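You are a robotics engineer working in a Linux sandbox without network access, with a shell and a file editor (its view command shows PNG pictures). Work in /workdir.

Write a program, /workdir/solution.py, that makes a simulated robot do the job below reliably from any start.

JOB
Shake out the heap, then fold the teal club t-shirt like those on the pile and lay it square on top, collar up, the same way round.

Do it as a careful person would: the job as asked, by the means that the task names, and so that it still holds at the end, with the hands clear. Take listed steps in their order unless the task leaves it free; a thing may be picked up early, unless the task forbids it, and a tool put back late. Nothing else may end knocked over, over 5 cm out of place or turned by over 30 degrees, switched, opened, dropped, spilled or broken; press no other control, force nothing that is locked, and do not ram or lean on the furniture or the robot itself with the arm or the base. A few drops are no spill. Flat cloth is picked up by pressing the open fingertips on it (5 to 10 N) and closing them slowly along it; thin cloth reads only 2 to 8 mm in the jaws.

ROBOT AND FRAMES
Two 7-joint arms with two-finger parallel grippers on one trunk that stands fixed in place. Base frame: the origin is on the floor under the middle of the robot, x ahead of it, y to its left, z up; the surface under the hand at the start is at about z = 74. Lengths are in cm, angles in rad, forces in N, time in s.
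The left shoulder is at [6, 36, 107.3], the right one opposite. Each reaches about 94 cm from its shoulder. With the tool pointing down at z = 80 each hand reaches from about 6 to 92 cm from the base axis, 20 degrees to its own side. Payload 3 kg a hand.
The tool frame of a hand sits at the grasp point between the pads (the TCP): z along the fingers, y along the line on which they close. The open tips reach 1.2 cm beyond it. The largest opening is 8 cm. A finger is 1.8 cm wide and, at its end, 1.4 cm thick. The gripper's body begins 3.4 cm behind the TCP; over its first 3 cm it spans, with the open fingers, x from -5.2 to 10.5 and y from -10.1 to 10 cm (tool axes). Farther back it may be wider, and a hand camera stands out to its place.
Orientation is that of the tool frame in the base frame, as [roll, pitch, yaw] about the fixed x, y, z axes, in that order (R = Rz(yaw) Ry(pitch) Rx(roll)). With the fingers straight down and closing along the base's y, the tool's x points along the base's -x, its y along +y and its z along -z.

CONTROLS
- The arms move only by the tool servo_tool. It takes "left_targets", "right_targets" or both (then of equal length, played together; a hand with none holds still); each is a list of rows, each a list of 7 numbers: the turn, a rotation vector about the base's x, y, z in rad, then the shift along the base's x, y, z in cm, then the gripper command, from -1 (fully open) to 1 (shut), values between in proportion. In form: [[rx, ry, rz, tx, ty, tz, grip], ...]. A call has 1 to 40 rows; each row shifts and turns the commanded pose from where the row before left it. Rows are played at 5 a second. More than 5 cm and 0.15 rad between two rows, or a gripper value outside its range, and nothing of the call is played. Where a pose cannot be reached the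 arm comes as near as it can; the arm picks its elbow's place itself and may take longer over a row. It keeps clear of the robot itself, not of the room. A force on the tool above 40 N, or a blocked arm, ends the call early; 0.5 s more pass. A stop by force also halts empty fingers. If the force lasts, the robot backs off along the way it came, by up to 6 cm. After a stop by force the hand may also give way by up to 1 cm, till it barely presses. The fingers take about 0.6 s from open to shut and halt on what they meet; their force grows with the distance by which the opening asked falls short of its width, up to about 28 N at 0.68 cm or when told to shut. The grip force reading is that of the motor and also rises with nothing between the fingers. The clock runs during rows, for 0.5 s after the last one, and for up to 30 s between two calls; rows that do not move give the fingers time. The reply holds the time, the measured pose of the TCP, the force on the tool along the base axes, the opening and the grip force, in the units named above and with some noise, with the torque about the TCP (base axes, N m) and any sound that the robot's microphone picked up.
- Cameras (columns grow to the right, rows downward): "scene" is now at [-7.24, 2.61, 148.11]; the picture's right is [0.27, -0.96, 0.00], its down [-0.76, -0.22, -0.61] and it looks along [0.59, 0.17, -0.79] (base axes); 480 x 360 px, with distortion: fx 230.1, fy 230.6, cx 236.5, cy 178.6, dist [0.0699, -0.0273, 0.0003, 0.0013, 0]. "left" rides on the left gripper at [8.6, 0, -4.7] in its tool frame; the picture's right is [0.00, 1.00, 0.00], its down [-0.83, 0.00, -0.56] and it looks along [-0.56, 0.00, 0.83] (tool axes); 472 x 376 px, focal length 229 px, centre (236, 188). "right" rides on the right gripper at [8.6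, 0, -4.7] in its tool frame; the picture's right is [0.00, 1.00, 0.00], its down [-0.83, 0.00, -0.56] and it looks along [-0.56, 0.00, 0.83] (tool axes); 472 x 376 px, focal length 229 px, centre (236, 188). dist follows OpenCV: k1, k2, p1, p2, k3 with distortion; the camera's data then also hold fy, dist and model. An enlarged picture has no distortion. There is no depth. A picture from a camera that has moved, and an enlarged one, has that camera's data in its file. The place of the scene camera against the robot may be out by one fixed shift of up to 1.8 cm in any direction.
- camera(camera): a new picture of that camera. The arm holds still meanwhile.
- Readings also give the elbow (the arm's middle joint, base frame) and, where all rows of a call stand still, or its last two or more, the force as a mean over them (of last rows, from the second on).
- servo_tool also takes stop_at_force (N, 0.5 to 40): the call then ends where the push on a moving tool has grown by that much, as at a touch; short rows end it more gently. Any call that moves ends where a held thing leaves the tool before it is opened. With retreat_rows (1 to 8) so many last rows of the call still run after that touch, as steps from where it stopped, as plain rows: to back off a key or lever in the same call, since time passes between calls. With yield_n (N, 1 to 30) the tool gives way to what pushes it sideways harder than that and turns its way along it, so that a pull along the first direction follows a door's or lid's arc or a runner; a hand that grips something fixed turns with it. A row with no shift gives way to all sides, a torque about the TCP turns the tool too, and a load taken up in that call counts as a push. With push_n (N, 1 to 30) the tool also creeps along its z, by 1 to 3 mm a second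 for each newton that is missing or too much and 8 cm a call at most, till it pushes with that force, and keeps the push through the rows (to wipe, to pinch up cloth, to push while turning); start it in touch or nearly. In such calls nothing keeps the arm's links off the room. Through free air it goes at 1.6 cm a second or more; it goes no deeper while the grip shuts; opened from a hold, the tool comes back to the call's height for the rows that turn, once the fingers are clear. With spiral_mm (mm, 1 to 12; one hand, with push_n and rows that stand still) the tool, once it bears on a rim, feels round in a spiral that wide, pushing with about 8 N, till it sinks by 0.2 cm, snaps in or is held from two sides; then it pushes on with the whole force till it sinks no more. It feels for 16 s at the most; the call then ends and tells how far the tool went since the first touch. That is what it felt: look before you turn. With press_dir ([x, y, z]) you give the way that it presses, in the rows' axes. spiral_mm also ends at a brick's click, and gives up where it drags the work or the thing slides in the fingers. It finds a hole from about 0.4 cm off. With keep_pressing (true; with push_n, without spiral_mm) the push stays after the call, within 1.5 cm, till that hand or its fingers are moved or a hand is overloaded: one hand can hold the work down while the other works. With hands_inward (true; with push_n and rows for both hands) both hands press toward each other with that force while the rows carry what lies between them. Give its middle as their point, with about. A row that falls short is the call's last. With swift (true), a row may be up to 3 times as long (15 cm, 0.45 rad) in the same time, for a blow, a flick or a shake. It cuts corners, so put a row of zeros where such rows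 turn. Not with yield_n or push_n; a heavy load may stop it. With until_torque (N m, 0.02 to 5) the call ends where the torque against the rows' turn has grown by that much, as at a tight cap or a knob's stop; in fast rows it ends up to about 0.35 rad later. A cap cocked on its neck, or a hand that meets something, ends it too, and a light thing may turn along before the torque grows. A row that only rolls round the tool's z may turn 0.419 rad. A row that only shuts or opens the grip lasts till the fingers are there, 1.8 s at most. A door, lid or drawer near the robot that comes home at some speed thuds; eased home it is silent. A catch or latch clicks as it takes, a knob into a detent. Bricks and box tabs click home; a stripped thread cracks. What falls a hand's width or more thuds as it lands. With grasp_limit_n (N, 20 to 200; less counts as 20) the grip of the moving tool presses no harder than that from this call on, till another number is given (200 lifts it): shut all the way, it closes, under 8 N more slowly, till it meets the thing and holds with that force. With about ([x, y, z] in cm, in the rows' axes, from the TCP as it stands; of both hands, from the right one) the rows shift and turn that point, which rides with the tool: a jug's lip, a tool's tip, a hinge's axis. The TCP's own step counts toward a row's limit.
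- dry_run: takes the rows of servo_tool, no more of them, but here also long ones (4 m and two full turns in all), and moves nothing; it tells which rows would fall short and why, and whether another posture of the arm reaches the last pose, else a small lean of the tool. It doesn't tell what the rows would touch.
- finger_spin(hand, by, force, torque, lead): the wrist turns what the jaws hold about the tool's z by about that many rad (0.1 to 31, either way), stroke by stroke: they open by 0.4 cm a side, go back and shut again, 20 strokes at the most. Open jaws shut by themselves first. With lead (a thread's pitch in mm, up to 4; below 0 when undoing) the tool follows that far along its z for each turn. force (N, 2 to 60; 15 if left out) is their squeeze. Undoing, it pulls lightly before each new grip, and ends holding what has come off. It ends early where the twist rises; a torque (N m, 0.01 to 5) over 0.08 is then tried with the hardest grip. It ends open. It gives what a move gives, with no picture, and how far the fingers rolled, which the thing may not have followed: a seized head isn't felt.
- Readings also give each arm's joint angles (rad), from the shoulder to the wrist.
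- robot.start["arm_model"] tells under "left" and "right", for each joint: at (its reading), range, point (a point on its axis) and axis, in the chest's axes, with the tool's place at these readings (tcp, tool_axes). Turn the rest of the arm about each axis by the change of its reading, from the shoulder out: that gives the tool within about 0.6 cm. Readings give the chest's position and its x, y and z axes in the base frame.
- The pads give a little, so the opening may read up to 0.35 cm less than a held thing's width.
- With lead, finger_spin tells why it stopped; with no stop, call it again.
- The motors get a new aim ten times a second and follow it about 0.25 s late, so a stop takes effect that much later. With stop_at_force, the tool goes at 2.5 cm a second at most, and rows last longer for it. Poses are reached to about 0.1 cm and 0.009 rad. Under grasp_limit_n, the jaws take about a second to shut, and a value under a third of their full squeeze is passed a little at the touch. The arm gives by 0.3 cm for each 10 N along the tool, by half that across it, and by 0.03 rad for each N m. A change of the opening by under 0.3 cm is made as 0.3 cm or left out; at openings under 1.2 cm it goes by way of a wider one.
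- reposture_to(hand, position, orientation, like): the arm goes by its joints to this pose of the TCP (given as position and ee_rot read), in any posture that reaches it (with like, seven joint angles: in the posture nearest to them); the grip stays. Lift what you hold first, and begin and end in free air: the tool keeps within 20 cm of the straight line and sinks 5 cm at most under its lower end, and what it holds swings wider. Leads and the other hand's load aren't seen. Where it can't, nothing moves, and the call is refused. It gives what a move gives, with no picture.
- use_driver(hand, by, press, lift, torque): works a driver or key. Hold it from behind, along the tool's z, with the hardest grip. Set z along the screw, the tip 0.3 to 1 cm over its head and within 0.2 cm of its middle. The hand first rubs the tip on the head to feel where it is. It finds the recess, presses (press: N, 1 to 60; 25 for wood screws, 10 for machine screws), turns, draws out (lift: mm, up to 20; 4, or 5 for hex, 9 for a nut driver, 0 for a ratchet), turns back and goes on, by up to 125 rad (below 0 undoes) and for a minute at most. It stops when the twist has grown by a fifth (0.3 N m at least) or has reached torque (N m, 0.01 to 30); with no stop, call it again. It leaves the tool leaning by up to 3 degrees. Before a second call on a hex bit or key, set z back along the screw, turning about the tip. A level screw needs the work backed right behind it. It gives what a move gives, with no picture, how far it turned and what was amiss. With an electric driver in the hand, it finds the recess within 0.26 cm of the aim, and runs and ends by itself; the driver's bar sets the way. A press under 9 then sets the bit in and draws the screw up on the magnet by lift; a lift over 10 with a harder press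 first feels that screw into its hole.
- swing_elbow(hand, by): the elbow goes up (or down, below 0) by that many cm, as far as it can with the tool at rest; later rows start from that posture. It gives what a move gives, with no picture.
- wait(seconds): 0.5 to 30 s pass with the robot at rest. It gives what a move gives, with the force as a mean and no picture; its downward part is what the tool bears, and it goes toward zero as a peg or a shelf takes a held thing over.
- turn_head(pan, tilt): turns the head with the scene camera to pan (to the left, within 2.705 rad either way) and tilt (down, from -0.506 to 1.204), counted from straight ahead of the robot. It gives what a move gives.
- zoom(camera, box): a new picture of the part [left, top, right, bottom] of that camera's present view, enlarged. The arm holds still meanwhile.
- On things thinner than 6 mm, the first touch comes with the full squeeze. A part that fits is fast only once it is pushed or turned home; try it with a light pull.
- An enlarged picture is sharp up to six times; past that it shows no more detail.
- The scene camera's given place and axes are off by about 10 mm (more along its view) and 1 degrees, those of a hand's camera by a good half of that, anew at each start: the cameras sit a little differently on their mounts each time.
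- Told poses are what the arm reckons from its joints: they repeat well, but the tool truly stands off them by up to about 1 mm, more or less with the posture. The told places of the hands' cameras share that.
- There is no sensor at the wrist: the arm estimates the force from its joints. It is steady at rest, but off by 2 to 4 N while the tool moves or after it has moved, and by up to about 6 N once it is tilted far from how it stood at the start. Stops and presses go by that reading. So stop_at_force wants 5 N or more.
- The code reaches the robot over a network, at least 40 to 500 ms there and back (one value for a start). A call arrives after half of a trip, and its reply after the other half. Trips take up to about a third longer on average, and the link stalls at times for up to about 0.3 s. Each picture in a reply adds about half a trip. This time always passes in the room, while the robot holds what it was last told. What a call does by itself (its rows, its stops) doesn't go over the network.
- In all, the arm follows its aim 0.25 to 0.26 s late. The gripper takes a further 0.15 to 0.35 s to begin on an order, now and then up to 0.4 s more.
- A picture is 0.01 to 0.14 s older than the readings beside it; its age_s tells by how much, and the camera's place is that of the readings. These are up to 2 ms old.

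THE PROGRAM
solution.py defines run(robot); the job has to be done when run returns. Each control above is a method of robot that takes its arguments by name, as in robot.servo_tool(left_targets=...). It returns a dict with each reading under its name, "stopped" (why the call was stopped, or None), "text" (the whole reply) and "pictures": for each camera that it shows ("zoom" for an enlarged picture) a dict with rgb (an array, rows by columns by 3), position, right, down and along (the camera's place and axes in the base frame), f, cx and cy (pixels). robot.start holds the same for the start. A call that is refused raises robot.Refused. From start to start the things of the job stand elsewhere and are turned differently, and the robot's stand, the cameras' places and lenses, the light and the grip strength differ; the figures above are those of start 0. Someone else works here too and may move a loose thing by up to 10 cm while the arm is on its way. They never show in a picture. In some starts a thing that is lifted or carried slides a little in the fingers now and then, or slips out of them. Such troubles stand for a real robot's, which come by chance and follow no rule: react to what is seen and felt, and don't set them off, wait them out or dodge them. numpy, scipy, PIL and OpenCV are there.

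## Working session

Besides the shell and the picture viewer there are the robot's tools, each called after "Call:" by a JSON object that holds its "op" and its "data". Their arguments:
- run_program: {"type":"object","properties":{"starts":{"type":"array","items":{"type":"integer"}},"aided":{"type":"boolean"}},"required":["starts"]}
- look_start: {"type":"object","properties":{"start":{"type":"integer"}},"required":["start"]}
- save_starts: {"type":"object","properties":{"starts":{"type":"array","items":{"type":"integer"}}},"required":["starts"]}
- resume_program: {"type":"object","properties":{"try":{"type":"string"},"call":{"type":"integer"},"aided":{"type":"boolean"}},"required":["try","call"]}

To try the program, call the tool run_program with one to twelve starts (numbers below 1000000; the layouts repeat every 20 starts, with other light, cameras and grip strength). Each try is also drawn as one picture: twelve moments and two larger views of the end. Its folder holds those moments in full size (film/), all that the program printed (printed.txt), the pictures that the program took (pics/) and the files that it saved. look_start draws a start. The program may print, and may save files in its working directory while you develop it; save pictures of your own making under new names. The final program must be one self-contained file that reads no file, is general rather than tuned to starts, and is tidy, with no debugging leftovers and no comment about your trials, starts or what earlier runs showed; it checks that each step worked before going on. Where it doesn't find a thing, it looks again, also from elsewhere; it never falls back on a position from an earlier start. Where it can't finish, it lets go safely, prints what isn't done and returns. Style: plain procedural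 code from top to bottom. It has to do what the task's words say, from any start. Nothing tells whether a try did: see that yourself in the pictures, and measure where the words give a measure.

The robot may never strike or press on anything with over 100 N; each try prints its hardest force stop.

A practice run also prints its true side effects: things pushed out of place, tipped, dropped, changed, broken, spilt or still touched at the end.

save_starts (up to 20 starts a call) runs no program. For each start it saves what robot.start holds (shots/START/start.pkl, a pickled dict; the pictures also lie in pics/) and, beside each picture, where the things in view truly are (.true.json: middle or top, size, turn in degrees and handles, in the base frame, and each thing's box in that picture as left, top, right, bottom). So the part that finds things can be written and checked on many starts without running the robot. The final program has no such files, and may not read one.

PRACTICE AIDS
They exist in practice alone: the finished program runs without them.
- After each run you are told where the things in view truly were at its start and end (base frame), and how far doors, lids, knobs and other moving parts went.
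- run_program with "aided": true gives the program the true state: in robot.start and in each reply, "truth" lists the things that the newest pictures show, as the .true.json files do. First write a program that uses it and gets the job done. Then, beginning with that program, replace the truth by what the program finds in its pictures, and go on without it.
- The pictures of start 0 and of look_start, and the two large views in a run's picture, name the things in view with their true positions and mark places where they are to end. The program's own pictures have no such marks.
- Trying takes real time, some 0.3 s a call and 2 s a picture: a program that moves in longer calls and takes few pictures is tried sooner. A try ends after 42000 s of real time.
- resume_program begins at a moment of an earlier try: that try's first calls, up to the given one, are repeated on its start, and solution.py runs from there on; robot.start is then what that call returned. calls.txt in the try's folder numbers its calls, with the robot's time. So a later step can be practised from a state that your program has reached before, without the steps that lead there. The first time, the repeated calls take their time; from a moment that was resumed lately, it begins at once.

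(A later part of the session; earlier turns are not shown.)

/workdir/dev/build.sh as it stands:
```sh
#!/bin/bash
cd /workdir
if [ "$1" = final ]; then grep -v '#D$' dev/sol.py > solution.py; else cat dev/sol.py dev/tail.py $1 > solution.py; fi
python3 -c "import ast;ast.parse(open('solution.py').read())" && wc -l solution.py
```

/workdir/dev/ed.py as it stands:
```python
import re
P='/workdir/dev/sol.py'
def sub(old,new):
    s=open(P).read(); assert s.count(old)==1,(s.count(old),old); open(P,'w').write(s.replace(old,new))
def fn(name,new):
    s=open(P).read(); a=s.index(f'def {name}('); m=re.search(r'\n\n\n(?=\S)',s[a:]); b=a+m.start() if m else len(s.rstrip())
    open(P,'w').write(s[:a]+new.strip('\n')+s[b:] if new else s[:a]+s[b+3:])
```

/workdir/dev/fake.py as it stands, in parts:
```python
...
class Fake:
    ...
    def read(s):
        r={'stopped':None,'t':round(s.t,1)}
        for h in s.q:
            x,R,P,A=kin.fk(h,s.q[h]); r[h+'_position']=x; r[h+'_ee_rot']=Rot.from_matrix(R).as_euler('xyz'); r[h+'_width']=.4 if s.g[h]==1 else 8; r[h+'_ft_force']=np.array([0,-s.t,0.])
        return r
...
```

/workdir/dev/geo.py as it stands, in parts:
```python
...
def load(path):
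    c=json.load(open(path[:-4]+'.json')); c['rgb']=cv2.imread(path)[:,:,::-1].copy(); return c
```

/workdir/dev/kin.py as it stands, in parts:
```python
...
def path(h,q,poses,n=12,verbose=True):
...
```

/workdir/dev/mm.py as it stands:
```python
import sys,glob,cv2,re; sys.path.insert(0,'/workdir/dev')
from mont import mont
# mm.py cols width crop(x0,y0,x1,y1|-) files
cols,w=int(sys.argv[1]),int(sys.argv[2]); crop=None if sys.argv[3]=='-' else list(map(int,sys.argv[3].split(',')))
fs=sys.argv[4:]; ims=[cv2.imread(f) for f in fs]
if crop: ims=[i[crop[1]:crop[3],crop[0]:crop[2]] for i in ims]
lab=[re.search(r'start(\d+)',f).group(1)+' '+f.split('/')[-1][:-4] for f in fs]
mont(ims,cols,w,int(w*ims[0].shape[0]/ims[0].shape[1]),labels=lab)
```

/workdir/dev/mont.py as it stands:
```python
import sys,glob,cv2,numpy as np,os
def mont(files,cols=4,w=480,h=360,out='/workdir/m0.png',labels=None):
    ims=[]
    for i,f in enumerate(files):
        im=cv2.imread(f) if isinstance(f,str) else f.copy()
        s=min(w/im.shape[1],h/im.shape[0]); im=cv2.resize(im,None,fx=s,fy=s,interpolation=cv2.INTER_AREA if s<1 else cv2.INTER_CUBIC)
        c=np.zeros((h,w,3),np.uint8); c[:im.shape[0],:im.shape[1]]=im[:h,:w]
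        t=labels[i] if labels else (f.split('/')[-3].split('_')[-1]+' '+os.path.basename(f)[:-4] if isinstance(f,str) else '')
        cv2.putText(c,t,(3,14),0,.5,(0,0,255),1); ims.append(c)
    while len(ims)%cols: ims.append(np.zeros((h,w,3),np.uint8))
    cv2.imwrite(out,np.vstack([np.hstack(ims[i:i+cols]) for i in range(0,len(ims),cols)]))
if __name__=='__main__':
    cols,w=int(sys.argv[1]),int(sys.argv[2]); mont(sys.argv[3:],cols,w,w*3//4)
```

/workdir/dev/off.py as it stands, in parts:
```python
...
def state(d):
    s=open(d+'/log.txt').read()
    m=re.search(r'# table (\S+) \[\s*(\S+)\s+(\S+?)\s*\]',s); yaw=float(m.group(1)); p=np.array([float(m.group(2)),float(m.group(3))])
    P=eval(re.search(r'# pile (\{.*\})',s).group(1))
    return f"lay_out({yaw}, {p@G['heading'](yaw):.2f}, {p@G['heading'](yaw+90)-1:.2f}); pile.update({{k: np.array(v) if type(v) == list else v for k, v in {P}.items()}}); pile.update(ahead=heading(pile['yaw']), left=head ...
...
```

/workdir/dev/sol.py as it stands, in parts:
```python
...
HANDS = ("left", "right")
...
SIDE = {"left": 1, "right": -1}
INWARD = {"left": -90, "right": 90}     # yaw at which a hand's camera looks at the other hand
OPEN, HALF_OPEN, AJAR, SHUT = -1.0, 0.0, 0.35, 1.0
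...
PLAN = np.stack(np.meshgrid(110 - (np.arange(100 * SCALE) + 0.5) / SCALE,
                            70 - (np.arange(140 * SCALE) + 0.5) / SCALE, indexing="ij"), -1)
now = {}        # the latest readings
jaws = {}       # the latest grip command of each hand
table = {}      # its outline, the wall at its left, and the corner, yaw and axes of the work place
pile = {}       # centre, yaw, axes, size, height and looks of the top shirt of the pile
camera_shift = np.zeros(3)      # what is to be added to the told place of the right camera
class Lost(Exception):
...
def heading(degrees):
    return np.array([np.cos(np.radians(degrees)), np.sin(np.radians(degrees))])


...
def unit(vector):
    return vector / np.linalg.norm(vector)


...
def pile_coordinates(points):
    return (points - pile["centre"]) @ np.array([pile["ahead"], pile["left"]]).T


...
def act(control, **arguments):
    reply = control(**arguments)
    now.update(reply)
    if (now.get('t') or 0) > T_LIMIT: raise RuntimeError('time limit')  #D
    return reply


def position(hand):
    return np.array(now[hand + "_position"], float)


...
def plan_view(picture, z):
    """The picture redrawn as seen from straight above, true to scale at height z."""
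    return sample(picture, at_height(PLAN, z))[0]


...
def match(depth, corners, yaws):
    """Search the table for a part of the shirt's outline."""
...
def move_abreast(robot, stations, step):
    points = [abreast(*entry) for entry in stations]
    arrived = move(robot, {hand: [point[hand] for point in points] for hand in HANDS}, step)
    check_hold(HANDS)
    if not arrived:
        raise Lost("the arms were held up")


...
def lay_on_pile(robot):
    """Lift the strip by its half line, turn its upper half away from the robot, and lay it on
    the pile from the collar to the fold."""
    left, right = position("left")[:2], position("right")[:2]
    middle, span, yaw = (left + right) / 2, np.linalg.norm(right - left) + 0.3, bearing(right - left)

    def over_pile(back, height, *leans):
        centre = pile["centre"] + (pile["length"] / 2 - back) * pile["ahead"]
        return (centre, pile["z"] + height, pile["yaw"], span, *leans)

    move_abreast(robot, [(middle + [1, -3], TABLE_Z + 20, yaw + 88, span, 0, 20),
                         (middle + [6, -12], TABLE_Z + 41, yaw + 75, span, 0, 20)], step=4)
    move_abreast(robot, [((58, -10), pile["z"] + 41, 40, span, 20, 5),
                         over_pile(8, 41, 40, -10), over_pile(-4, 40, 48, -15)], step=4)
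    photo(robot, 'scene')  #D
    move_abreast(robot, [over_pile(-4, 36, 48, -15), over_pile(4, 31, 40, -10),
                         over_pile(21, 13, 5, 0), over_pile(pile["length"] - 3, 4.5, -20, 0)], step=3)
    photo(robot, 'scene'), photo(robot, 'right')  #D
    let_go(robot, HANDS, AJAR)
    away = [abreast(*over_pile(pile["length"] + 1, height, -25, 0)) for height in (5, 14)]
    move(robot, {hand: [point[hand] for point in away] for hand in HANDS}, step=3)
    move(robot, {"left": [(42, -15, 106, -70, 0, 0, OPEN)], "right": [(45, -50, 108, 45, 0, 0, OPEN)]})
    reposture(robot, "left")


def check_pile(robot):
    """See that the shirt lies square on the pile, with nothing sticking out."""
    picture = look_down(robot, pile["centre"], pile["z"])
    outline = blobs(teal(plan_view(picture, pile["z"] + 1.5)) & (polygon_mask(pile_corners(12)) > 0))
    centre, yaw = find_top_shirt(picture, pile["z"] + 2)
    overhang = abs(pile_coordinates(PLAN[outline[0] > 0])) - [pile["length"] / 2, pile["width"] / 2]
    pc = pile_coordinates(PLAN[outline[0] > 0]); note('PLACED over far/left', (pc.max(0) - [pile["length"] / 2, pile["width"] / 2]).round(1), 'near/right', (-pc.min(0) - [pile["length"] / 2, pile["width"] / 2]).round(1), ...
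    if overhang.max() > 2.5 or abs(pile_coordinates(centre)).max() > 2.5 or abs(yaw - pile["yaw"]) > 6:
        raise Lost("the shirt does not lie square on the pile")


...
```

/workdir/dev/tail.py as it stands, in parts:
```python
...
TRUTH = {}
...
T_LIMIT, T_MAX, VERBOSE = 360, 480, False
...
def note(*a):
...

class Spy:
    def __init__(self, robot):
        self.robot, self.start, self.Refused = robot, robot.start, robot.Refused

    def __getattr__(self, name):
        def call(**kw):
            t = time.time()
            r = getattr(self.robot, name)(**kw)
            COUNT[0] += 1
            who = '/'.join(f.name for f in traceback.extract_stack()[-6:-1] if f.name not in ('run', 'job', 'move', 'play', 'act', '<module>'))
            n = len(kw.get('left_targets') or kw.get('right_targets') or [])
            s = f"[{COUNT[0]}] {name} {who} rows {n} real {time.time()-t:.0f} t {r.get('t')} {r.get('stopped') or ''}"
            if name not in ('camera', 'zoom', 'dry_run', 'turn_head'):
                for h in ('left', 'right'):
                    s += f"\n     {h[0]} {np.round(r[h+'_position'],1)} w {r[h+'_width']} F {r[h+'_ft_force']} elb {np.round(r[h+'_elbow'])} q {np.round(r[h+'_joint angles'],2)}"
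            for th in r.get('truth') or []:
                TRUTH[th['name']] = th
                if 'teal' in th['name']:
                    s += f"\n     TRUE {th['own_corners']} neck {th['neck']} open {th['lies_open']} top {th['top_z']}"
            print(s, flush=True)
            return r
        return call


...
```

View /workdir/m0.png

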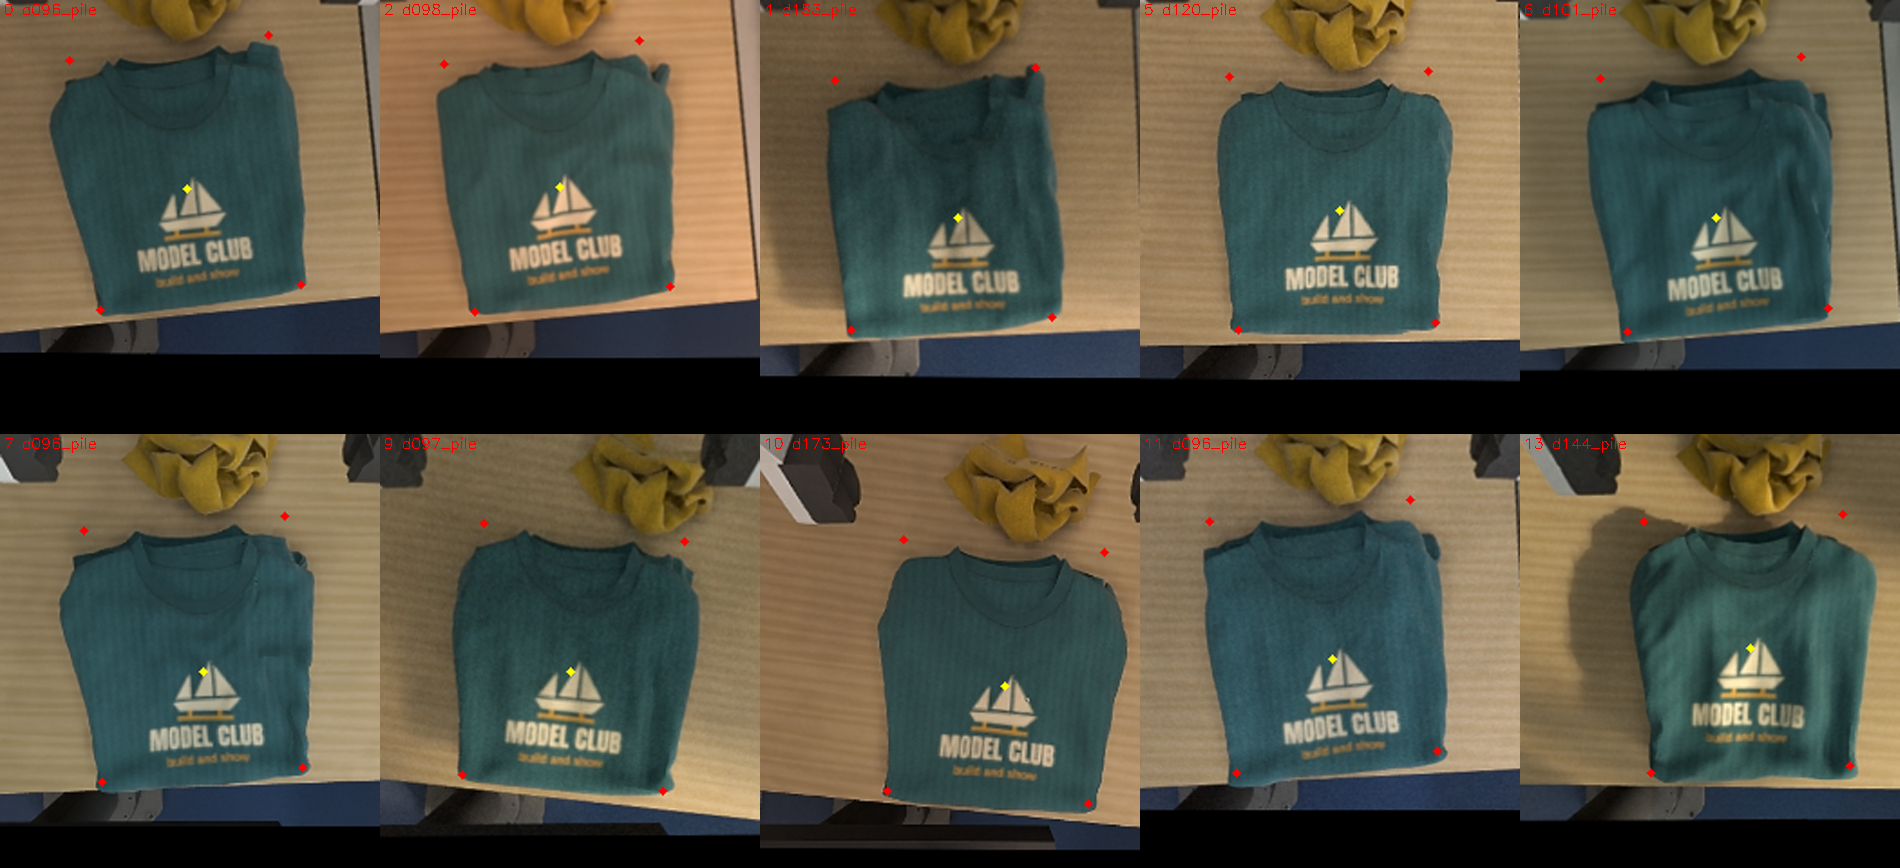

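```bash
cd /workdir; cat > dev/flare.py <<'EOF'
import re,sys,glob,numpy as np
for d in sys.argv[1:]:
    txt=open(d+'/log.txt').read()
    blocks=re.split(r'\n(?=\[\d+\] )',txt)
    print('==',d)
    last=None
    for b in blocks:
        head=b.split('\n')[0]
        if not re.search('servo_tool .*(half_line/pinch_layers/pinch rows 8|lay_on_pile/move_abreast)',head): continue
        m=re.search(r'TRUE (\[\[.*\]\]) neck (\[.*?\])',b)
        if not m: print('   no truth'); continue
        c=np.array(eval(m.group(1))+[eval(m.group(2))])
        l,r=[np.array(re.search(r'\n     %s \[(.*?)\]'%h,b).group(1).split(),float) for h in 'lr']
        mid=(l+r)/2; u=(l-r)/np.linalg.norm(l-r); n=np.cross(u,[0,0,1])
        q=(c-mid)@np.array([u,n,[0,0,1]]).T
        print(head.split()[0],'span %.1f'%np.linalg.norm(l-r),' '.join('(%5.1f %5.1f %5.1f)'%tuple(v) for v in q))
EOF
python3 dev/flare.py runs/016_start8 runs/018_start8 runs/021_start{0,2,5,6,7,10,11}
```

```text
== runs/016_start8
== runs/018_start8
[2] span 19.1 (  5.6  -1.1 -32.6) ( -6.8   0.0 -31.8) ( -1.2  -1.0 -24.0) ( -0.2  -0.6 -25.1) ( -0.3   2.5 -33.2)
[4] span 19.1 (  4.3   3.7 -31.9) ( -9.1   3.9 -31.3) ( -2.2   1.9 -24.2) (  0.2   3.3 -24.1) ( -0.7   7.1 -31.8)
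[6] span 19.1 (  4.7  27.7  -3.2) ( -9.7  27.4  -2.9) ( -2.1  19.7  -3.7) (  0.4  21.0  -3.8) ( -1.2  30.8  -4.1)
== runs/021_start0
[84] span 20.2 (  5.2 -30.8  -1.5) ( -8.9 -31.7  -0.7) (  4.1  17.6  -0.3) ( -5.3  17.0  -1.6) (  1.2  29.9  -1.5)
[85] span 20.6 (  8.6   0.0 -32.9) ( -6.1  -1.5 -33.9) ( -3.2   0.7 -22.5) (  3.0   2.2 -25.1) (  1.7   4.3 -31.2)
[86] span 20.5 (  4.2   0.6 -32.1) (-11.4   1.9 -34.1) ( -4.2   2.0 -22.8) (  0.8   2.6 -23.8) (  0.4   3.1 -30.0)
[88] span 20.5 (  5.9  29.3  -2.4) (-11.2  30.9  -1.8) ( -2.6  20.0  -2.8) (  1.7  21.9  -2.6) (  1.1  28.7  -2.5)
== runs/021_start2
[86] span 19.9 (  3.9 -31.8  -1.5) ( -8.4 -32.9  -1.5) (  4.7  16.7  -0.3) ( -5.4  18.5  -1.7) (  1.1  29.6  -1.5)
[87] span 20.0 (  7.2  -1.2 -34.1) (-11.6  -0.7 -35.2) ( -3.0  -0.4 -22.6) (  0.3   2.0 -24.1) (  0.9   2.5 -31.2)
[88] span 20.4 (  4.8   4.2 -33.1) (-15.5   4.5 -34.0) ( -4.3   2.7 -22.8) ( -0.7   5.7 -22.3) (  0.7   6.2 -29.6)
[90] span 20.2 (  5.5  30.0  -3.5) (-18.6  28.9  -6.4) ( -2.8  18.7  -3.3) ( -0.8  20.6  -3.8) (  0.6  28.2  -3.7)
== runs/021_start5
[108] span 20.9 (  6.9 -31.9  -1.5) ( -6.4 -31.6  -0.5) (  6.3  17.6  -0.3) ( -3.6  18.5  -1.7) ( -0.2  29.8  -1.5)
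[109] span 21.1 ( 10.2  -1.6 -34.3) ( -6.5  -5.0 -32.8) ( -1.3   0.9 -23.0) (  2.9  -0.4 -24.0) (  0.4   2.6 -31.2)
[110] span 21.0 (  6.8   2.6 -33.5) ( -8.8   1.7 -33.8) ( -2.1   4.4 -23.2) (  1.5   1.3 -22.8) ( -0.4   5.3 -29.8)
[112] span 21.3 (  8.0  29.6  -3.5) (-10.1  29.2  -3.5) ( -2.6  20.5  -3.7) (  1.2  19.5  -3.8) ( -0.8  29.0  -3.8)
== runs/021_start6
[89] span 21.7 (  5.9 -31.4  -1.5) ( -8.9 -32.1  -0.8) (  4.9  15.5  -0.5) ( -3.4  14.0  -1.7) (  2.0  28.5  -1.5)
[90] span 21.8 (  8.9   0.8 -33.4) (-10.9   0.2 -35.1) ( -1.8   0.7 -20.8) (  2.6   3.2 -22.3) (  2.7   4.0 -29.7)
[91] span 21.9 (  7.4  -0.1 -32.6) (-15.5  -2.0 -34.0) ( -3.9   0.3 -21.7) (  1.1   1.8 -21.1) (  1.6   1.8 -28.7)
[93] span 22.0 (  7.9  29.4  -3.2) (-17.9  28.6  -6.7) ( -3.9  18.5  -3.5) (  1.2  18.9  -3.3) (  1.8  27.2  -3.3)
== runs/021_start7
[84] span 21.4 (  5.1 -31.4  -1.5) ( -9.1 -32.6  -1.2) (  4.7  15.8  -0.5) ( -4.2  14.6  -1.2) ( -0.1  29.3  -1.5)
[85] span 21.6 (  8.4  -1.7 -33.3) (-11.1  -1.6 -35.0) ( -2.4  -1.6 -20.2) (  4.6   1.6 -22.7) ( -0.7   3.3 -30.5)
[86] span 21.7 (  7.4  -1.3 -32.8) (-15.1  -2.0 -34.2) ( -3.7  -0.6 -20.7) (  2.7   1.1 -21.7) ( -1.2   1.5 -29.6)
[88] span 21.7 (  8.7  29.0  -2.8) (-17.2  28.7  -7.2) ( -3.6  17.4  -2.8) (  2.7  18.9  -2.8) ( -0.9  27.8  -3.2)
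== runs/021_start10
[161] span 21.0 (  5.1 -30.4  -1.6) ( -8.3 -31.2  -0.8) (  5.5  17.6  -0.8) ( -4.0  16.2  -1.8) (  0.2  30.2  -1.6)
[162] span 21.1 (  8.6  -1.2 -33.2) (-10.4  -1.8 -33.2) ( -3.6  -1.7 -23.2) (  3.4   1.4 -25.5) (  0.1   2.9 -32.0)
[163] span 21.3 (  6.1   4.5 -32.2) (-12.8   3.4 -32.8) ( -5.0   2.1 -23.5) (  1.4   3.8 -24.1) ( -0.7   6.3 -30.5)
[165] span 21.2 (  7.4  28.4  -2.6) (-14.8  29.0  -4.6) ( -4.5  20.1  -2.6) (  2.0  21.5  -3.1) ( -0.1  29.8  -3.2)
== runs/021_start11
[84] span 21.9 (  5.3 -30.8  -1.5) (-10.0 -32.8  -1.2) (  4.4  15.8  -0.5) ( -3.3  14.1  -1.7) (  0.8  28.5  -1.5)
[85] span 22.3 (  8.4  -1.2 -33.2) (-11.9  -2.1 -34.8) ( -3.0   0.2 -20.8) (  2.5   1.0 -22.3) (  0.1   2.4 -30.2)
[86] span 22.0 (  6.8  -0.9 -32.2) (-14.5  -2.0 -33.9) ( -4.4   0.5 -21.5) (  1.5   0.4 -20.9) ( -0.8   1.8 -29.1)
[88] span 22.3 (  8.0  28.6  -2.8) (-17.4  29.2  -6.8) ( -4.5  17.3  -3.0) (  1.6  18.1  -3.1) (  0.6  28.0  -2.8)
```

```bash
cd /workdir; cat > /tmp/e.py <<'EOF'
import sys; sys.path.insert(0,'dev')
from ed import *
fn('abreast','''
def abreast(centre, z, yaw, span, lean, splay):
    """Way points for two hands side by side that face along a yaw. Their fingers lean ahead,
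    and by the splay toward each other."""
    sides = {hand: SIDE[hand] * heading(yaw + 90) for hand in HANDS}
    return {hand: (*(centre + span / 2 * side), z, yaw + INWARD[hand],
                   *(lean * heading(yaw) - splay * side)) for hand, side in sides.items()}
''')
sub('''TABLE_Z + 20, yaw + 88, span, 0, 20),''','''TABLE_Z + 20, yaw + 88, span, 20, 8),''')
sub('''TABLE_Z + 41, yaw + 75, span, 0, 20)], step=4)''','''TABLE_Z + 41, yaw + 75, span, 20, 12)], step=4)''')
sub('''    move_abreast(robot, [((58, -10), pile["z"] + 41, 40, span, 20, 5),
                         over_pile(8, 41, 40, -10), over_pile(-4, 40, 48, -15)], step=4)''',
'''    move_abreast(robot, [((58, -10), pile["z"] + 41, 40, span, 20, 20)], step=4)  #D
    hook(robot, span)  #D
    move_abreast(robot, [((58, -10), pile["z"] + 41, 40, span, 20, 20),
                         over_pile(8, 41, 30, 30), over_pile(-4, 40, 40, 30)], step=4)''')
sub('''[over_pile(-4, 36, 48, -15), over_pile(4, 31, 40, -10),
                         over_pile(21, 13, 5, 0), over_pile(pile["length"] - 3, 4.5, -20, 0)]''',
'''[over_pile(-4, 36, 40, 30), over_pile(4, 31, 30, 30),
                         over_pile(21, 13, 0, 20), over_pile(pile["length"] - 4, 4.5, -20, 8)]''')
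sub('''height, -25, 0))''','''height, -25, 8))''')
sub('''    pc = pile_coordinates(PLAN[outline[0] > 0]); note('PLACED over far/left', (pc.max(0) - [pile["length"] / 2, pile["width"] / 2]).round(1), 'near/right', (-pc.min(0) - [pile["length"] / 2, pile["width"] / 2]).round(1), 't', now['t'])  #D
''','''    placed(outline[0], centre, yaw)  #D
''')
sub('''plan_view(picture, pile["z"] + 1.5)''','''plan_view(picture, pile["z"] + 2)''')
EOF
python3 /tmp/e.py
python3 - <<'EOF'
s=open('/workdir/dev/tail.py').read()
s=s.replace("class Spy:",'''def hook(*a):
    pass


def placed(mask, centre, yaw):
    pc = pile_coordinates(PLAN[mask > 0]); L, W = pile['length'] / 2, pile['width'] / 2
    cuts = [pc[abs(pc[:, 0] - a) < 2.5, 1] for a in (-14, -6, 2, 7, 12)]
    note('PLACED print', pile_coordinates(centre).round(1), round(yaw - pile['yaw']), 'far %.1f near %.1f' % (pc[:, 0].max() - L, -pc[:, 0].min() - L),
         'left', np.round([c.max() - W for c in cuts], 1), 'right', np.round([-c.min() - W for c in cuts], 1), 't', now['t'])


def rel():
    th = TRUTH['teal club t-shirt']; c = np.array(th['own_corners'] + [th['neck']]); l, r = position('left'), position('right')
    u = unit(l - r); q = (c - (l + r) / 2) @ np.array([u, np.cross(u, [0, 0, 1]), [0, 0, 1]]).T
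    return ' '.join('(%5.1f %5.1f %5.1f)' % tuple(v) for v in q)


class Spy:''')
open('/workdir/dev/tail.py','w').write(s)
EOF
cat > dev/mkstate.py <<'EOF'
# mkstate.py RUN -> source that restores table, pile, camera_shift
import sys,pickle,zlib,base64,numpy as np
t,p,c=pickle.load(open(sys.argv[1]+'/state.pkl','rb'))
p['looks']=np.round(p['looks'])
b=base64.b64encode(zlib.compress(pickle.dumps((t,p,c)))).decode()
print(f'''

def restore(robot, grip=OPEN):
    global VERBOSE, T_LIMIT
    import zlib, base64
    t, p, c = pickle.loads(zlib.decompress(base64.b64decode("{b}")))
    table.update(t); pile.update(p); camera_shift[:] = c; VERBOSE = True; T_LIMIT = 9999
    now.update(robot.start); jaws.update(left=grip, right=grip)
    act(robot.wait, seconds=0.5)
''')
EOF
python3 dev/mkstate.py runs/019_start8 > dev/st8.py
cat > dev/x_r2.py <<'EOF'

def hook(robot, span):
    for lean, splay in ((20, 8), (20, 35), (0, 35), (0, 8), (-25, 20), (45, 20)):
        move_abreast(robot, [((58, -10), pile["z"] + 41, 40, span, lean, splay)] * 4, step=4)
        note(lean, splay, rel())


def job(robot):
    restore(robot, SHUT)
    lay_on_pile(robot)
    check_pile(robot)
EOF
dev/build.sh "dev/st8.py dev/x_r2.py"
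```

```text
1111 solution.py
```

Call:
{"op": "resume_program", "data": {"try": "016_start8", "call": 63, "aided": true}}

```text
start 8: the program ran to its end; ended at 226 s after 20 calls; force stops 0; side effects: none; picture: runs/022_start8/film.png
truly, at the start (base frame, cm): teal club t-shirt middle [50.7, 5.9, 78.4], its own corners (two of the hem, then the upper outer ends) [[60.0, 5.6, 74.3], [49.4, 4.2, 74.2], [60.1, 17.4, 75.2], [56.8, -0.8, 74.1]], the middle of its top edge [40.2, 10.3, 74.4], 12% lying open; yellow cloth middle [72.7, -41.2, 76.6], its own corners [[70.5, -41.0, 74.1], [74.8, -51.8, 75.6], [80.0, -33.7, 76.0], [76.1, -27.7, 74.2]], 21% lying open; folded club t-shirt middle [45.8, -35.2, 76.9], turned -96.0 degrees; folded club t-shirt middle [46.6, -35.7, 74.9], turned -98.0 degrees
truly, at the end (base frame, cm): teal club t-shirt middle [44.4, -35.3, 79.5], its own corners (two of the hem, then the upper outer ends) [[58.9, -33.1, 78.9], [56.9, -44.0, 78.6], [51.0, -36.8, 79.4], [52.4, -36.0, 78.7]], the middle of its top edge [62.1, -37.9, 78.1], 28% lying open; folded club t-shirt middle [45.8, -35.2, 76.9], turned -96.0 degrees; folded club t-shirt middle [46.6, -35.7, 74.9], turned -98.0 degrees
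20 8 (  4.3   0.6 -32.4) ( -8.2   0.5 -31.9) (  1.2   3.4 -23.6) ( -1.1   0.8 -24.5) ( -0.6   3.4 -33.1)
20 35 (  2.8  -2.1 -31.2) ( -3.5   2.5 -30.6) ( -0.2   1.3 -22.4) ( -1.5  -2.1 -23.3) ( -0.8   1.4 -32.1)
0 35 (  3.0  -2.5 -31.5) ( -4.8   1.7 -30.8) ( -0.0   1.3 -22.9) ( -1.4  -1.9 -23.6) ( -0.3   1.9 -32.6)
0 8 (  5.4  -0.8 -32.6) ( -9.0  -0.4 -32.0) ( -0.5   1.4 -24.4) ( -0.3  -0.2 -25.1) ( -0.7   2.4 -33.5)
-25 20 (  4.1  -2.1 -32.1) ( -7.2  -0.2 -31.4) ( -1.0   0.8 -24.2) ( -0.8  -0.4 -24.7) ( -0.3   2.1 -33.4)
45 20 (  4.3   1.2 -32.2) ( -6.6   3.6 -31.5) ( -0.9   1.9 -23.7) ( -0.5   1.0 -24.4) ( -0.4   4.1 -32.5)
top shirt 0.95 [ 0.7 -0.8] -3
PLACED print [ 0.7 -0.8] -3 far 1.2 near 0.5 left [-0.5 -0.3 -0.2 -0.2 -0.4] right [-0.2  0.2  0.7  1.   1.2] t 225.3
calls 20 sim 225.3 real 512
```

```bash
cd /workdir; python3 dev/mm.py 2 800 - runs/022_start8/pics/*.png
```

```text
(no output)
```

View /workdir/m0.png

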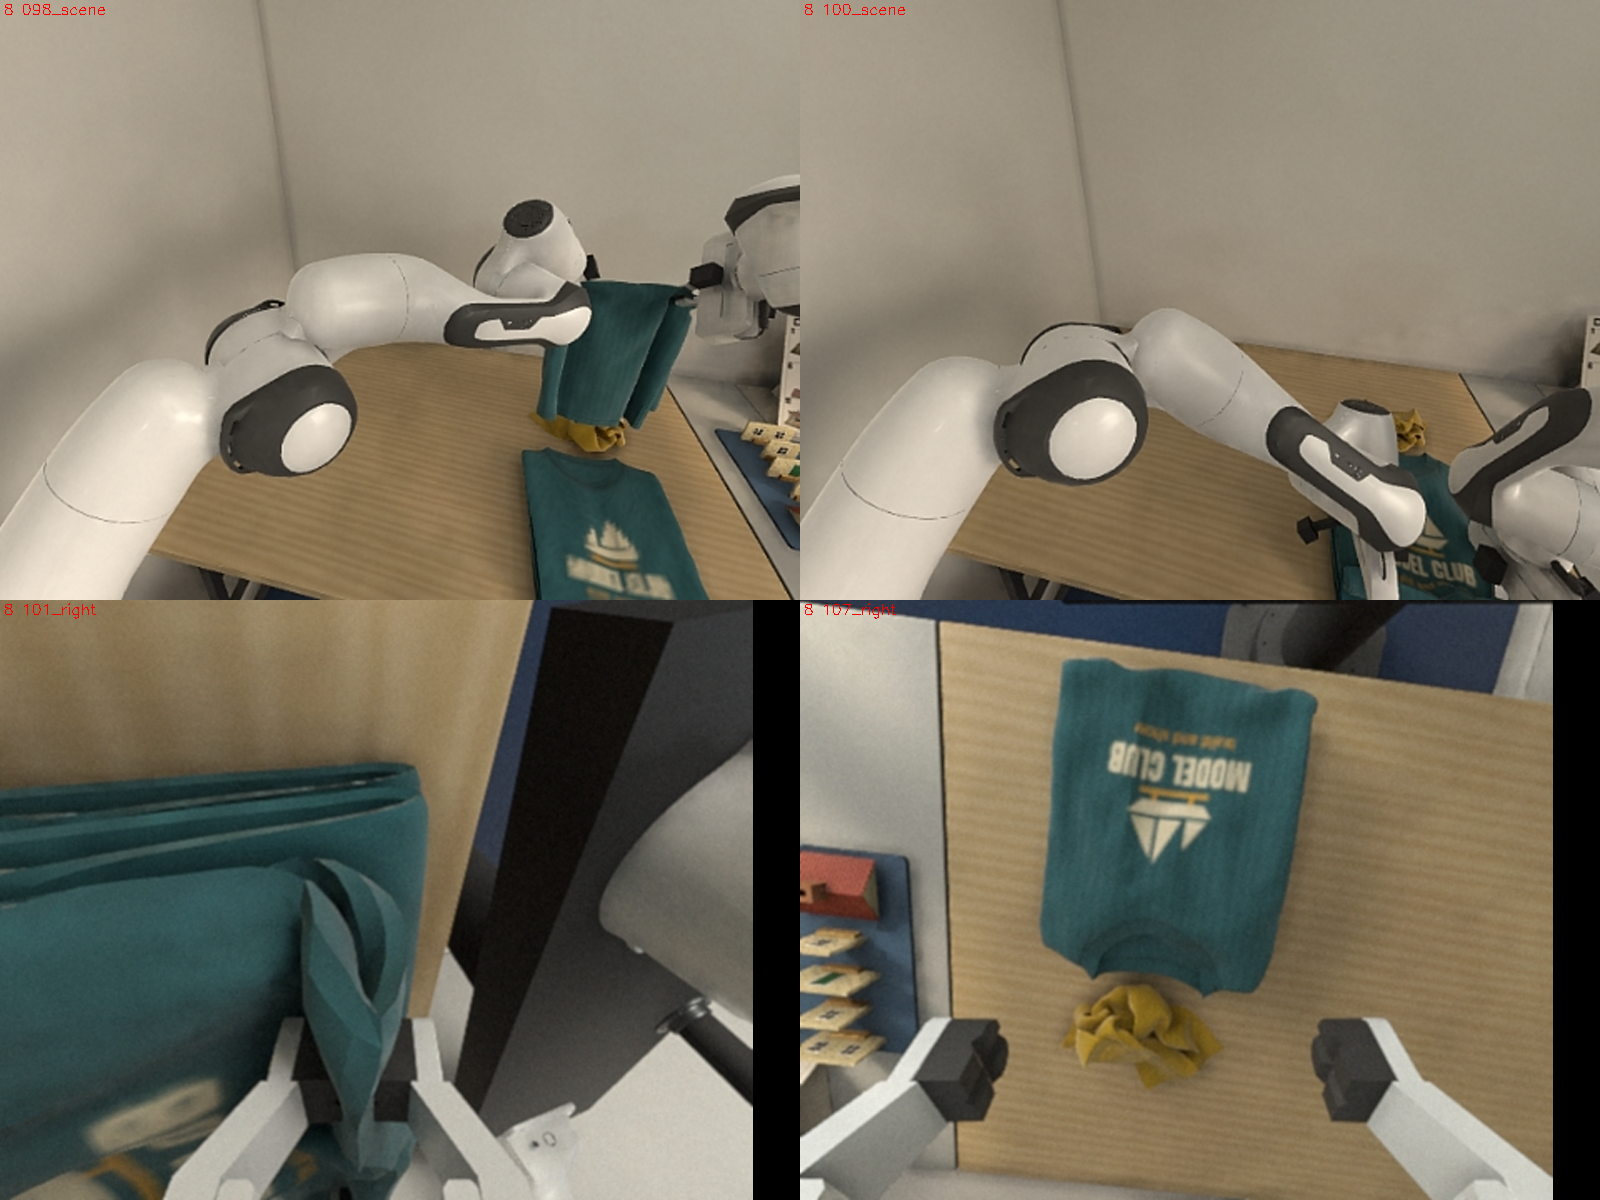

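```bash
cd /workdir; cat > dev/story.py <<'EOF'
import re,sys
for d in sys.argv[1:]:
    print('==',d); t=0; out=[]
    for l in open(d+'/log.txt'):
        m=re.match(r'\[(\d+)\] .* t ([\d.]+)(.*)',l)
        if m:
            t=float(m.group(2)); n=m.group(1)
            if m.group(3).strip() and 'stretch' not in l: out.append('STOP[%s]'%n+m.group(3)[8:70])
        if not l.startswith('  # '): continue
        l=l[4:].strip(); w=l.split()
        def near(a):
            a=eval(a)
            if not a: return '?'
            i=a.index(min(a)); return ['h0','h1','s0','s1','nk'][i]+':%d'%a[i]
        if w[0]=='hang': out.append('hang%s %.0f %s'%(w[1][0].upper(),float(w[2]),near(l.split('true')[1])))
        elif w[0]=='holds': out.append('<'+' '.join(near(a) for a in re.findall(r'\[.*?\]',l))+'>')
        elif w[0]=='stretch': out.append('span'+w[3])
        elif w[0]=='far': out.append('far%.0f/%.0f'%(float(w[1]),float(w[2])))
        elif w[0]=='diagonal': out.append('diag[%s] %s/%s\n   %.0fs'%(n,w[1],w[2],t))
        elif w[0]=='pinch': out.append((w[1][-6:]+':'+','.join(re.findall(r'\], ([-\d.]+)\)',l))) if w[1]!='out' else l)
        elif w[0]=='flat': out.append('FLAT[%s] %s %s p%.0f'%(n,w[1],w[2],float(w[-1])))
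        elif w[0] in('LOST','SHORT','refused'): out.append('[%s]'%n+l[:230]+'\n  ')
        elif w[0] in ('PLACED','DONE','strip'): out.append(w[0])
    print('   '+' '.join(out))
EOF
python3 dev/story.py runs/021_start{0,1,2,3,4,5,6,7,9,10,11,13}
```

```text
== runs/021_start0
   hangR 45 h1:26 ke_tip:0.46 hangL 76 s1:2 ke_tip:0.79 span75.1 <s1:2 h1:2> far42/28 diag[39] 0.22/12.1
   87s oulder:0.4 span58.4 <s0:16 h1:2> FLAT[52] 0.51 0.17 p0 layers:0.37,0.37 FLAT[62] 0.28 0.09 p111 layers:0.33,0.37 strip layers:0.77,0.81 PLACED [95]LOST the shirt does not lie square on the pile t 234.4
   r_pile:0.22 [116]SHORT {'r': ([52.0, 20.0, 125.0], [52.0, 20.0, 86.0])}  ['clear_pile', 'set_down']
   hangL 50 s1:20 ke_tip:0.66 hangR 53 h0:13 ke_tip:0.73 span58.1 <nk:19 h1:15> far24/16 diag[147] 1.05/12.8
   357s
== runs/021_start1
   hangR 40 h1:19 ke_tip:0.34 hangL 66 s0:5 ke_tip:0.75 span71.6 <s0:5 h0:6> far38/22 diag[39] 0.3/14.1
   91s oulder:0.36 span57.2 <s1:15 h0:7> FLAT[51] 0.68 3.0 p103 [51]LOST the shirt does not lie flat t 119.7
   b_heap:0.36 hangL 55 nk:20 STOP[75] in row 7 (right hand): the held thing left the tool; the comm ke_tip:1.02 hangR 70 h1:2 ke_tip:0.05 pinch out of reach left [  59.5  -55.1 -127.6    0.     0. ] [86]SHORT {'l': ([48.0, -16.0, 108.0], [50.0, -27.0, 106.0])}  ['take_lowest', 'take_tip']
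   [86]LOST the tip of the shirt could not be pinched t 189.2
   hangR 76 h1:10 pinch out of reach left [  55.3  -54.8 -130.     0.     0. ] [105]SHORT {'l': ([48.0, -17.0, 108.0], [48.0, -28.0, 106.0])}  ['take_lowest', 'take_tip']
   pinch out of reach left [ 64.5 -43.1 -84.1   0.    0. ] [107]SHORT {'l': ([48.0, -17.0, 108.0], [58.0, -21.0, 106.0])}  ['take_lowest', 'take_tip']
   [107]LOST the tip of the shirt could not be pinched t 232.1
   hangR 50 s0:20 pinch out of reach left [  56.7  -54.8 -130.     0.     0. ] [126]SHORT {'l': ([49.0, -12.0, 108.0], [49.0, -28.0, 106.0])}  ['take_lowest', 'take_tip']
   pinch out of reach left [  52.2  -52.9 -130.     0.     0. ] [128]SHORT {'l': ([49.0, -12.0, 112.0], [46.0, -29.0, 106.0])}  ['take_lowest', 'take_tip']
   [128]LOST the tip of the shirt could not be pinched t 274.1
   hangR 39 nk:19 ke_tip:0.34 hangL 76 h0:2 ke_tip:0.39
== runs/021_start2
   hangR 38 h1:16 ke_tip:0.45 hangL 76 s1:2 ke_tip:0.41 span73.3 span77.3 <s1:2 h1:3> far38/31 diag[40] 0.27/14.7
   92s oulder:0.36 span61.1 span63.8 <s0:16 h1:4> FLAT[53] 0.7 0.16 p0 layers:0.41,0.32 FLAT[64] 0.39 0.08 p94 layers:0.42,0.39 strip layers:0.75,0.7 PLACED [97]LOST the shirt does not lie square on the pile t 241.4
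   r_pile:0.32 [118]SHORT {'r': ([51.0, 21.0, 126.0], [51.0, 21.0, 86.0])}  ['clear_pile', 'set_down']
   hangL 41 nk:21 ke_tip:0.72 hangR 57 s0:3 ke_tip:0.68 span65.7
== runs/021_start3
   hangR 43 h1:24 ke_tip:0.82 hangL 60 nk:4 ke_tip:0.68 span66.9 <nk:5 h0:15> far28/20 diag[39] 1.16/41.7
   91s corner:0.54 hangL 63 s1:2 ke_tip:0.38 span61.6 <s1:2 h1:18> far30/15 diag[63] 1.33/37.7
   144s corner:0.38 hangL 64 h1:1 ke_tip:0.4 span67.4 <h0:3 nk:1> far41/18 diag[88] 0.83/29.6
   203s corner:0.38 hangL 66 s0:4 ke_tip:0.53 span67.2 <s0:2 s1:0> far24/21 diag[112] 0.99/38.3
   253s corner:0.23 hangL 58 h0:18 ke_tip:0.43 span69.9 <h0:19 s0:1> far37/19 diag[136] 1.27/6.8
   311s corner:0.26 hangL 76 h1:3 ke_tip:0.46 span77.6 <h1:2 s1:2>
== runs/021_start4
   hangR 38 h1:20 ke_tip:0.49 hangL 70 s0:2 ke_tip:0.45 span80.4 <s0:2 h0:3> far43/23 diag[39] 0.21/8.1
   85s oulder:0.34 span63.6 <s1:15 h0:3> FLAT[51] 0.62 0.36 p105 layers:0.39,0.33 strip layers:0.75,0.82 [75]SHORT {'l': ([55.0, -15.0, 118.0], [68.0, -23.0, 117.0]), 'r': ([59.0, -33.0, 118.0], [69.0, -40.0, 117.0])}  ['lay_on_pile', 'move_abreast']
   [75]LOST the arms were held up t 178.8
   r_pile:0.0 hangR 44 s0:11 ke_tip:0.38 hangL 76 s1:2 ke_tip:0.36 span79.5 <s1:2 h1:2> far48/27 diag[126] 0.24/6.1
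   305s oulder:0.32 span62.2 <s0:16 h1:2> FLAT[138] 0.36 0.09 p0 layers:0.34,0.32 FLAT[149] 0.27 0.1 p112 layers:0.34,0.32 strip layers:0.65,0.79 PLACED [182]LOST the shirt does not lie square on the pile t 455.6
  
== runs/021_start5
   hangR 38 h1:20 ke_tip:0.31 hangL 76 h0:2 ke_tip:0.45 span82.4 <h0:2 s0:3> far41/24 diag[39] 1.44/29.3
   90s corner:0.34 hangL 76 s1:4 ke_tip:0.45 span74.3 <s1:3 h1:2> far42/25 diag[63] 0.3/7.5
   151s oulder:0.39 span61.5 <s0:17 h1:3> FLAT[75] 0.49 0.07 p0 layers:0.39,0.42 FLAT[86] 0.32 0.12 p97 layers:0.36,0.36 strip layers:0.7,0.76 PLACED [119]LOST the shirt does not lie square on the pile t 312.1
   r_pile:0.22
== runs/021_start6
   hangR 38 h1:17 STOP[22] in row 5 (left hand): the force on the tool passed its limit  ke_tip:3.55 ke_tip:0.62 hangL 71 s1:3 ke_tip:0.42 span77.5 span81.3 <s1:3 h1:2> far40/25 diag[44] 0.29/10.9
   96s oulder:0.32 span60.7 <s0:16 h1:2> FLAT[56] 0.34 0.09 p0 layers:0.38,0.32 FLAT[67] 0.4 0.09 p99 layers:0.35,0.34 strip layers:0.77,0.7 PLACED [100]LOST the shirt does not lie square on the pile t 249.2
   r_pile:0.27 hangR 56 nk:17 ke_tip:0.45 hangL 68 h1:17 ke_tip:0.45
== runs/021_start7
   hangR 38 h1:23 ke_tip:0.34 hangL 76 s1:2 ke_tip:0.5 span81.9 <s1:2 h1:1> far43/26 diag[39] 0.24/8.3
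   84s oulder:0.32 span59.7 <s0:16 h1:1> FLAT[51] 0.34 0.13 p0 layers:0.4,0.38 FLAT[62] 0.24 0.07 p118 layers:0.32,0.38 strip layers:0.7,0.67 PLACED [95]LOST the shirt does not lie square on the pile t 239.6
   r_pile:0.31 hangR 45 s1:7 ke_tip:0.4 hangL 66 h0:15 ke_tip:0.5 span69.1 <h1:16 nk:2> far27/16
== runs/021_start9
   hangR 38 h1:19 ke_tip:0.62 hangL 68 s1:0 ke_tip:0.19 span70.1 span77.6 <s1:0 h1:2> far43/23 diag[40] 0.31/5.0
   90s oulder:0.46 span60.4 span64.2 <s0:16 h1:2> FLAT[53] 0.45 0.24 p0 layers:0.65,0.3 FLAT[63] 0.33 0.19 p112 layers:0.33,0.76 strip STOP[85] in row 7 (left hand): the held thing left the tool; the comma layers:1.34,1.32 PLACED [96]LOST the shirt does not lie square on the pile t 233.8
   r_pile:0.3 hangR 50 nk:15 pinch out of reach left [ 37.5 -56.8 -50.    0.    0. ] [130]SHORT {'l': ([42.0, -10.0, 109.0], [35.0, -35.0, 106.0])}  ['take_lowest', 'take_tip']
   pinch out of reach left [ 66.7 -35.5 -63.3   0.    0. ] [132]SHORT {'l': ([42.0, -10.0, 112.0], [62.0, -16.0, 106.0])}  ['take_lowest', 'take_tip']
   [132]LOST the tip of the shirt could not be pinched t 312.0
   hangR 46 nk:15 pinch out of reach left [ 31.7 -56.3 -50.    0.    0. ] [151]SHORT {'l': ([40.0, -9.0, 110.0], [30.0, -37.0, 106.0])}  ['take_lowest', 'take_tip']
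   pinch out of reach left [ 65.1 -38.9 -87.    0.    0. ] [153]SHORT {'l': ([41.0, -9.0, 117.0], [60.0, -18.0, 106.0])}  ['take_lowest', 'take_tip']
   [153]LOST the tip of the shirt could not be pinched t 351.8
  
== runs/021_start10
   hangR 40 h1:20 ke_tip:0.67 hangL 66 s0:2 ke_tip:0.51 span77.1 <s0:2 h0:2> far42/24 diag[39] 0.21/8.9
   98s oulder:0.38 span60.6 <s1:15 h0:3> FLAT[51] 0.66 0.21 p102 [51]LOST the shirt does not lie flat t 133.9
   b_heap:0.5 hangR 50 s1:12 ke_tip:0.42 hangL 76 h0:3 ke_tip:0.67 span77.5 <h0:3 s0:10> far38/19 diag[92] 1.51/29.7
   243s corner:0.35 hangL 74 s1:3 ke_tip:0.38 span73.7 <s1:3 h1:3> far46/25 diag[116] 0.34/7.0
   305s oulder:0.34 span62.0 <s0:16 h1:3> FLAT[128] 0.41 0.12 p0 layers:0.35,0.4 FLAT[139] 0.29 0.1 p103 layers:0.34,0.77 strip layers:0.77,0.74 PLACED [172]LOST the shirt does not lie square on the pile t 463.6
  
== runs/021_start11
   hangR 38 h1:21 ke_tip:0.4 hangL 76 s1:2 ke_tip:0.43 span80.5 <s1:2 h1:3> far44/26 diag[39] 0.22/6.8
   89s oulder:0.32 span61.5 <s0:16 h1:3> FLAT[51] 0.32 0.1 p0 layers:0.36,0.29 FLAT[62] 0.3 0.06 p104 layers:0.36,0.4 strip layers:0.76,0.72 PLACED [95]LOST the shirt does not lie square on the pile t 243.4
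   r_pile:0.4 [118]SHORT {'r': ([50.0, 20.0, 101.0], [48.0, -30.0, 118.0])}  ['set_down', 'withdraw']
   hangR 40 s1:10 ke_tip:0.29 hangL 76 h0:2 ke_tip:0.72 span81.1 <h0:2 s0:2> far40/23
== runs/021_start13
   hangR 38 h1:21 ke_tip:0.65 hangL 63 nk:3 ke_tip:0.47 span68.2 <nk:4 h1:14> far28/48 diag[39] 1.05/32.9
   86s corner:0.31 hangL 75 h0:4 ke_tip:0.44 span72.7 <h0:4 s0:14> far36/20 diag[63] 1.49/5.0
   137s corner:0.36 hangL 70 s1:3 ke_tip:0.31 span72.7 <s1:3 h1:3> far49/25 diag[88] 0.5/5.5
   198s oulder:0.39 span65.9 <s0:17 h1:3> FLAT[100] 0.64 0.25 p0 layers:0.39,0.42 FLAT[110] 0.54 0.22 p101 layers:0.34,0.36 strip layers:0.7,0.75 PLACED [143]LOST the shirt does not lie square on the pile t 349.2
   r_pile:0.26
```

```bash
cd /workdir; R=runs/021_start; ls ${R}1/d0[3-9]* ${R}9/d1[2-5]* | tr '\n' ' '; python3 dev/mm.py 4 480 - ${R}1/d039* ${R}1/d051* ${R}10/d039* ${R}10/d051* ${R}4/d039* ${R}4/d051* ${R}1/d08*tip.png ${R}1/d104* ${R}9/d129* ${R}9/d150* ${R}6/d020*
```

```text
runs/021_start1/d036_scene.png runs/021_start1/d040_diagonal.png runs/021_start1/d052_flat.png runs/021_start1/d064_heap.png runs/021_start1/d071_hang.png runs/021_start1/d073_tip.png runs/021_start1/d079_hang.png runs/021_start1/d081_tip.png runs/021_start1/d085_tip.png runs/021_start1/d097_heap.png runs/021_start9/d122_heap.png runs/021_start9/d127_hang.png runs/021_start9/d129_tip.png runs/021_start9/d131_tip.png runs/021_start9/d143_heap.png runs/021_start9/d148_hang.png runs/021_start9/d150_tip.png runs/021_start9/d152_tip.png [ WARN:0@0.011] global loadsave.cpp:275 findDecoder imread_('runs/021_start1/d039*'): can't open/read file: check file path/integrity
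[ WARN:0@0.011] global loadsave.cpp:275 findDecoder imread_('runs/021_start1/d051*'): can't open/read file: check file path/integrity
[ WARN:0@0.011] global loadsave.cpp:275 findDecoder imread_('runs/021_start10/d039*'): can't open/read file: check file path/integrity
[ WARN:0@0.011] global loadsave.cpp:275 findDecoder imread_('runs/021_start10/d051*'): can't open/read file: check file path/integrity
[ WARN:0@0.011] global loadsave.cpp:275 findDecoder imread_('runs/021_start4/d039*'): can't open/read file: check file path/integrity
[ WARN:0@0.011] global loadsave.cpp:275 findDecoder imread_('runs/021_start4/d051*'): can't open/read file: check file path/integrity
Traceback (most recent call last):
  File "/workdir/dev/mm.py", line 8, in <module>
    mont(ims,cols,w,int(w*ims[0].shape[0]/ims[0].shape[1]),labels=lab)
                          ^^^^^^^^^^^^
AttributeError: 'NoneType' object has no attribute 'shape'
```

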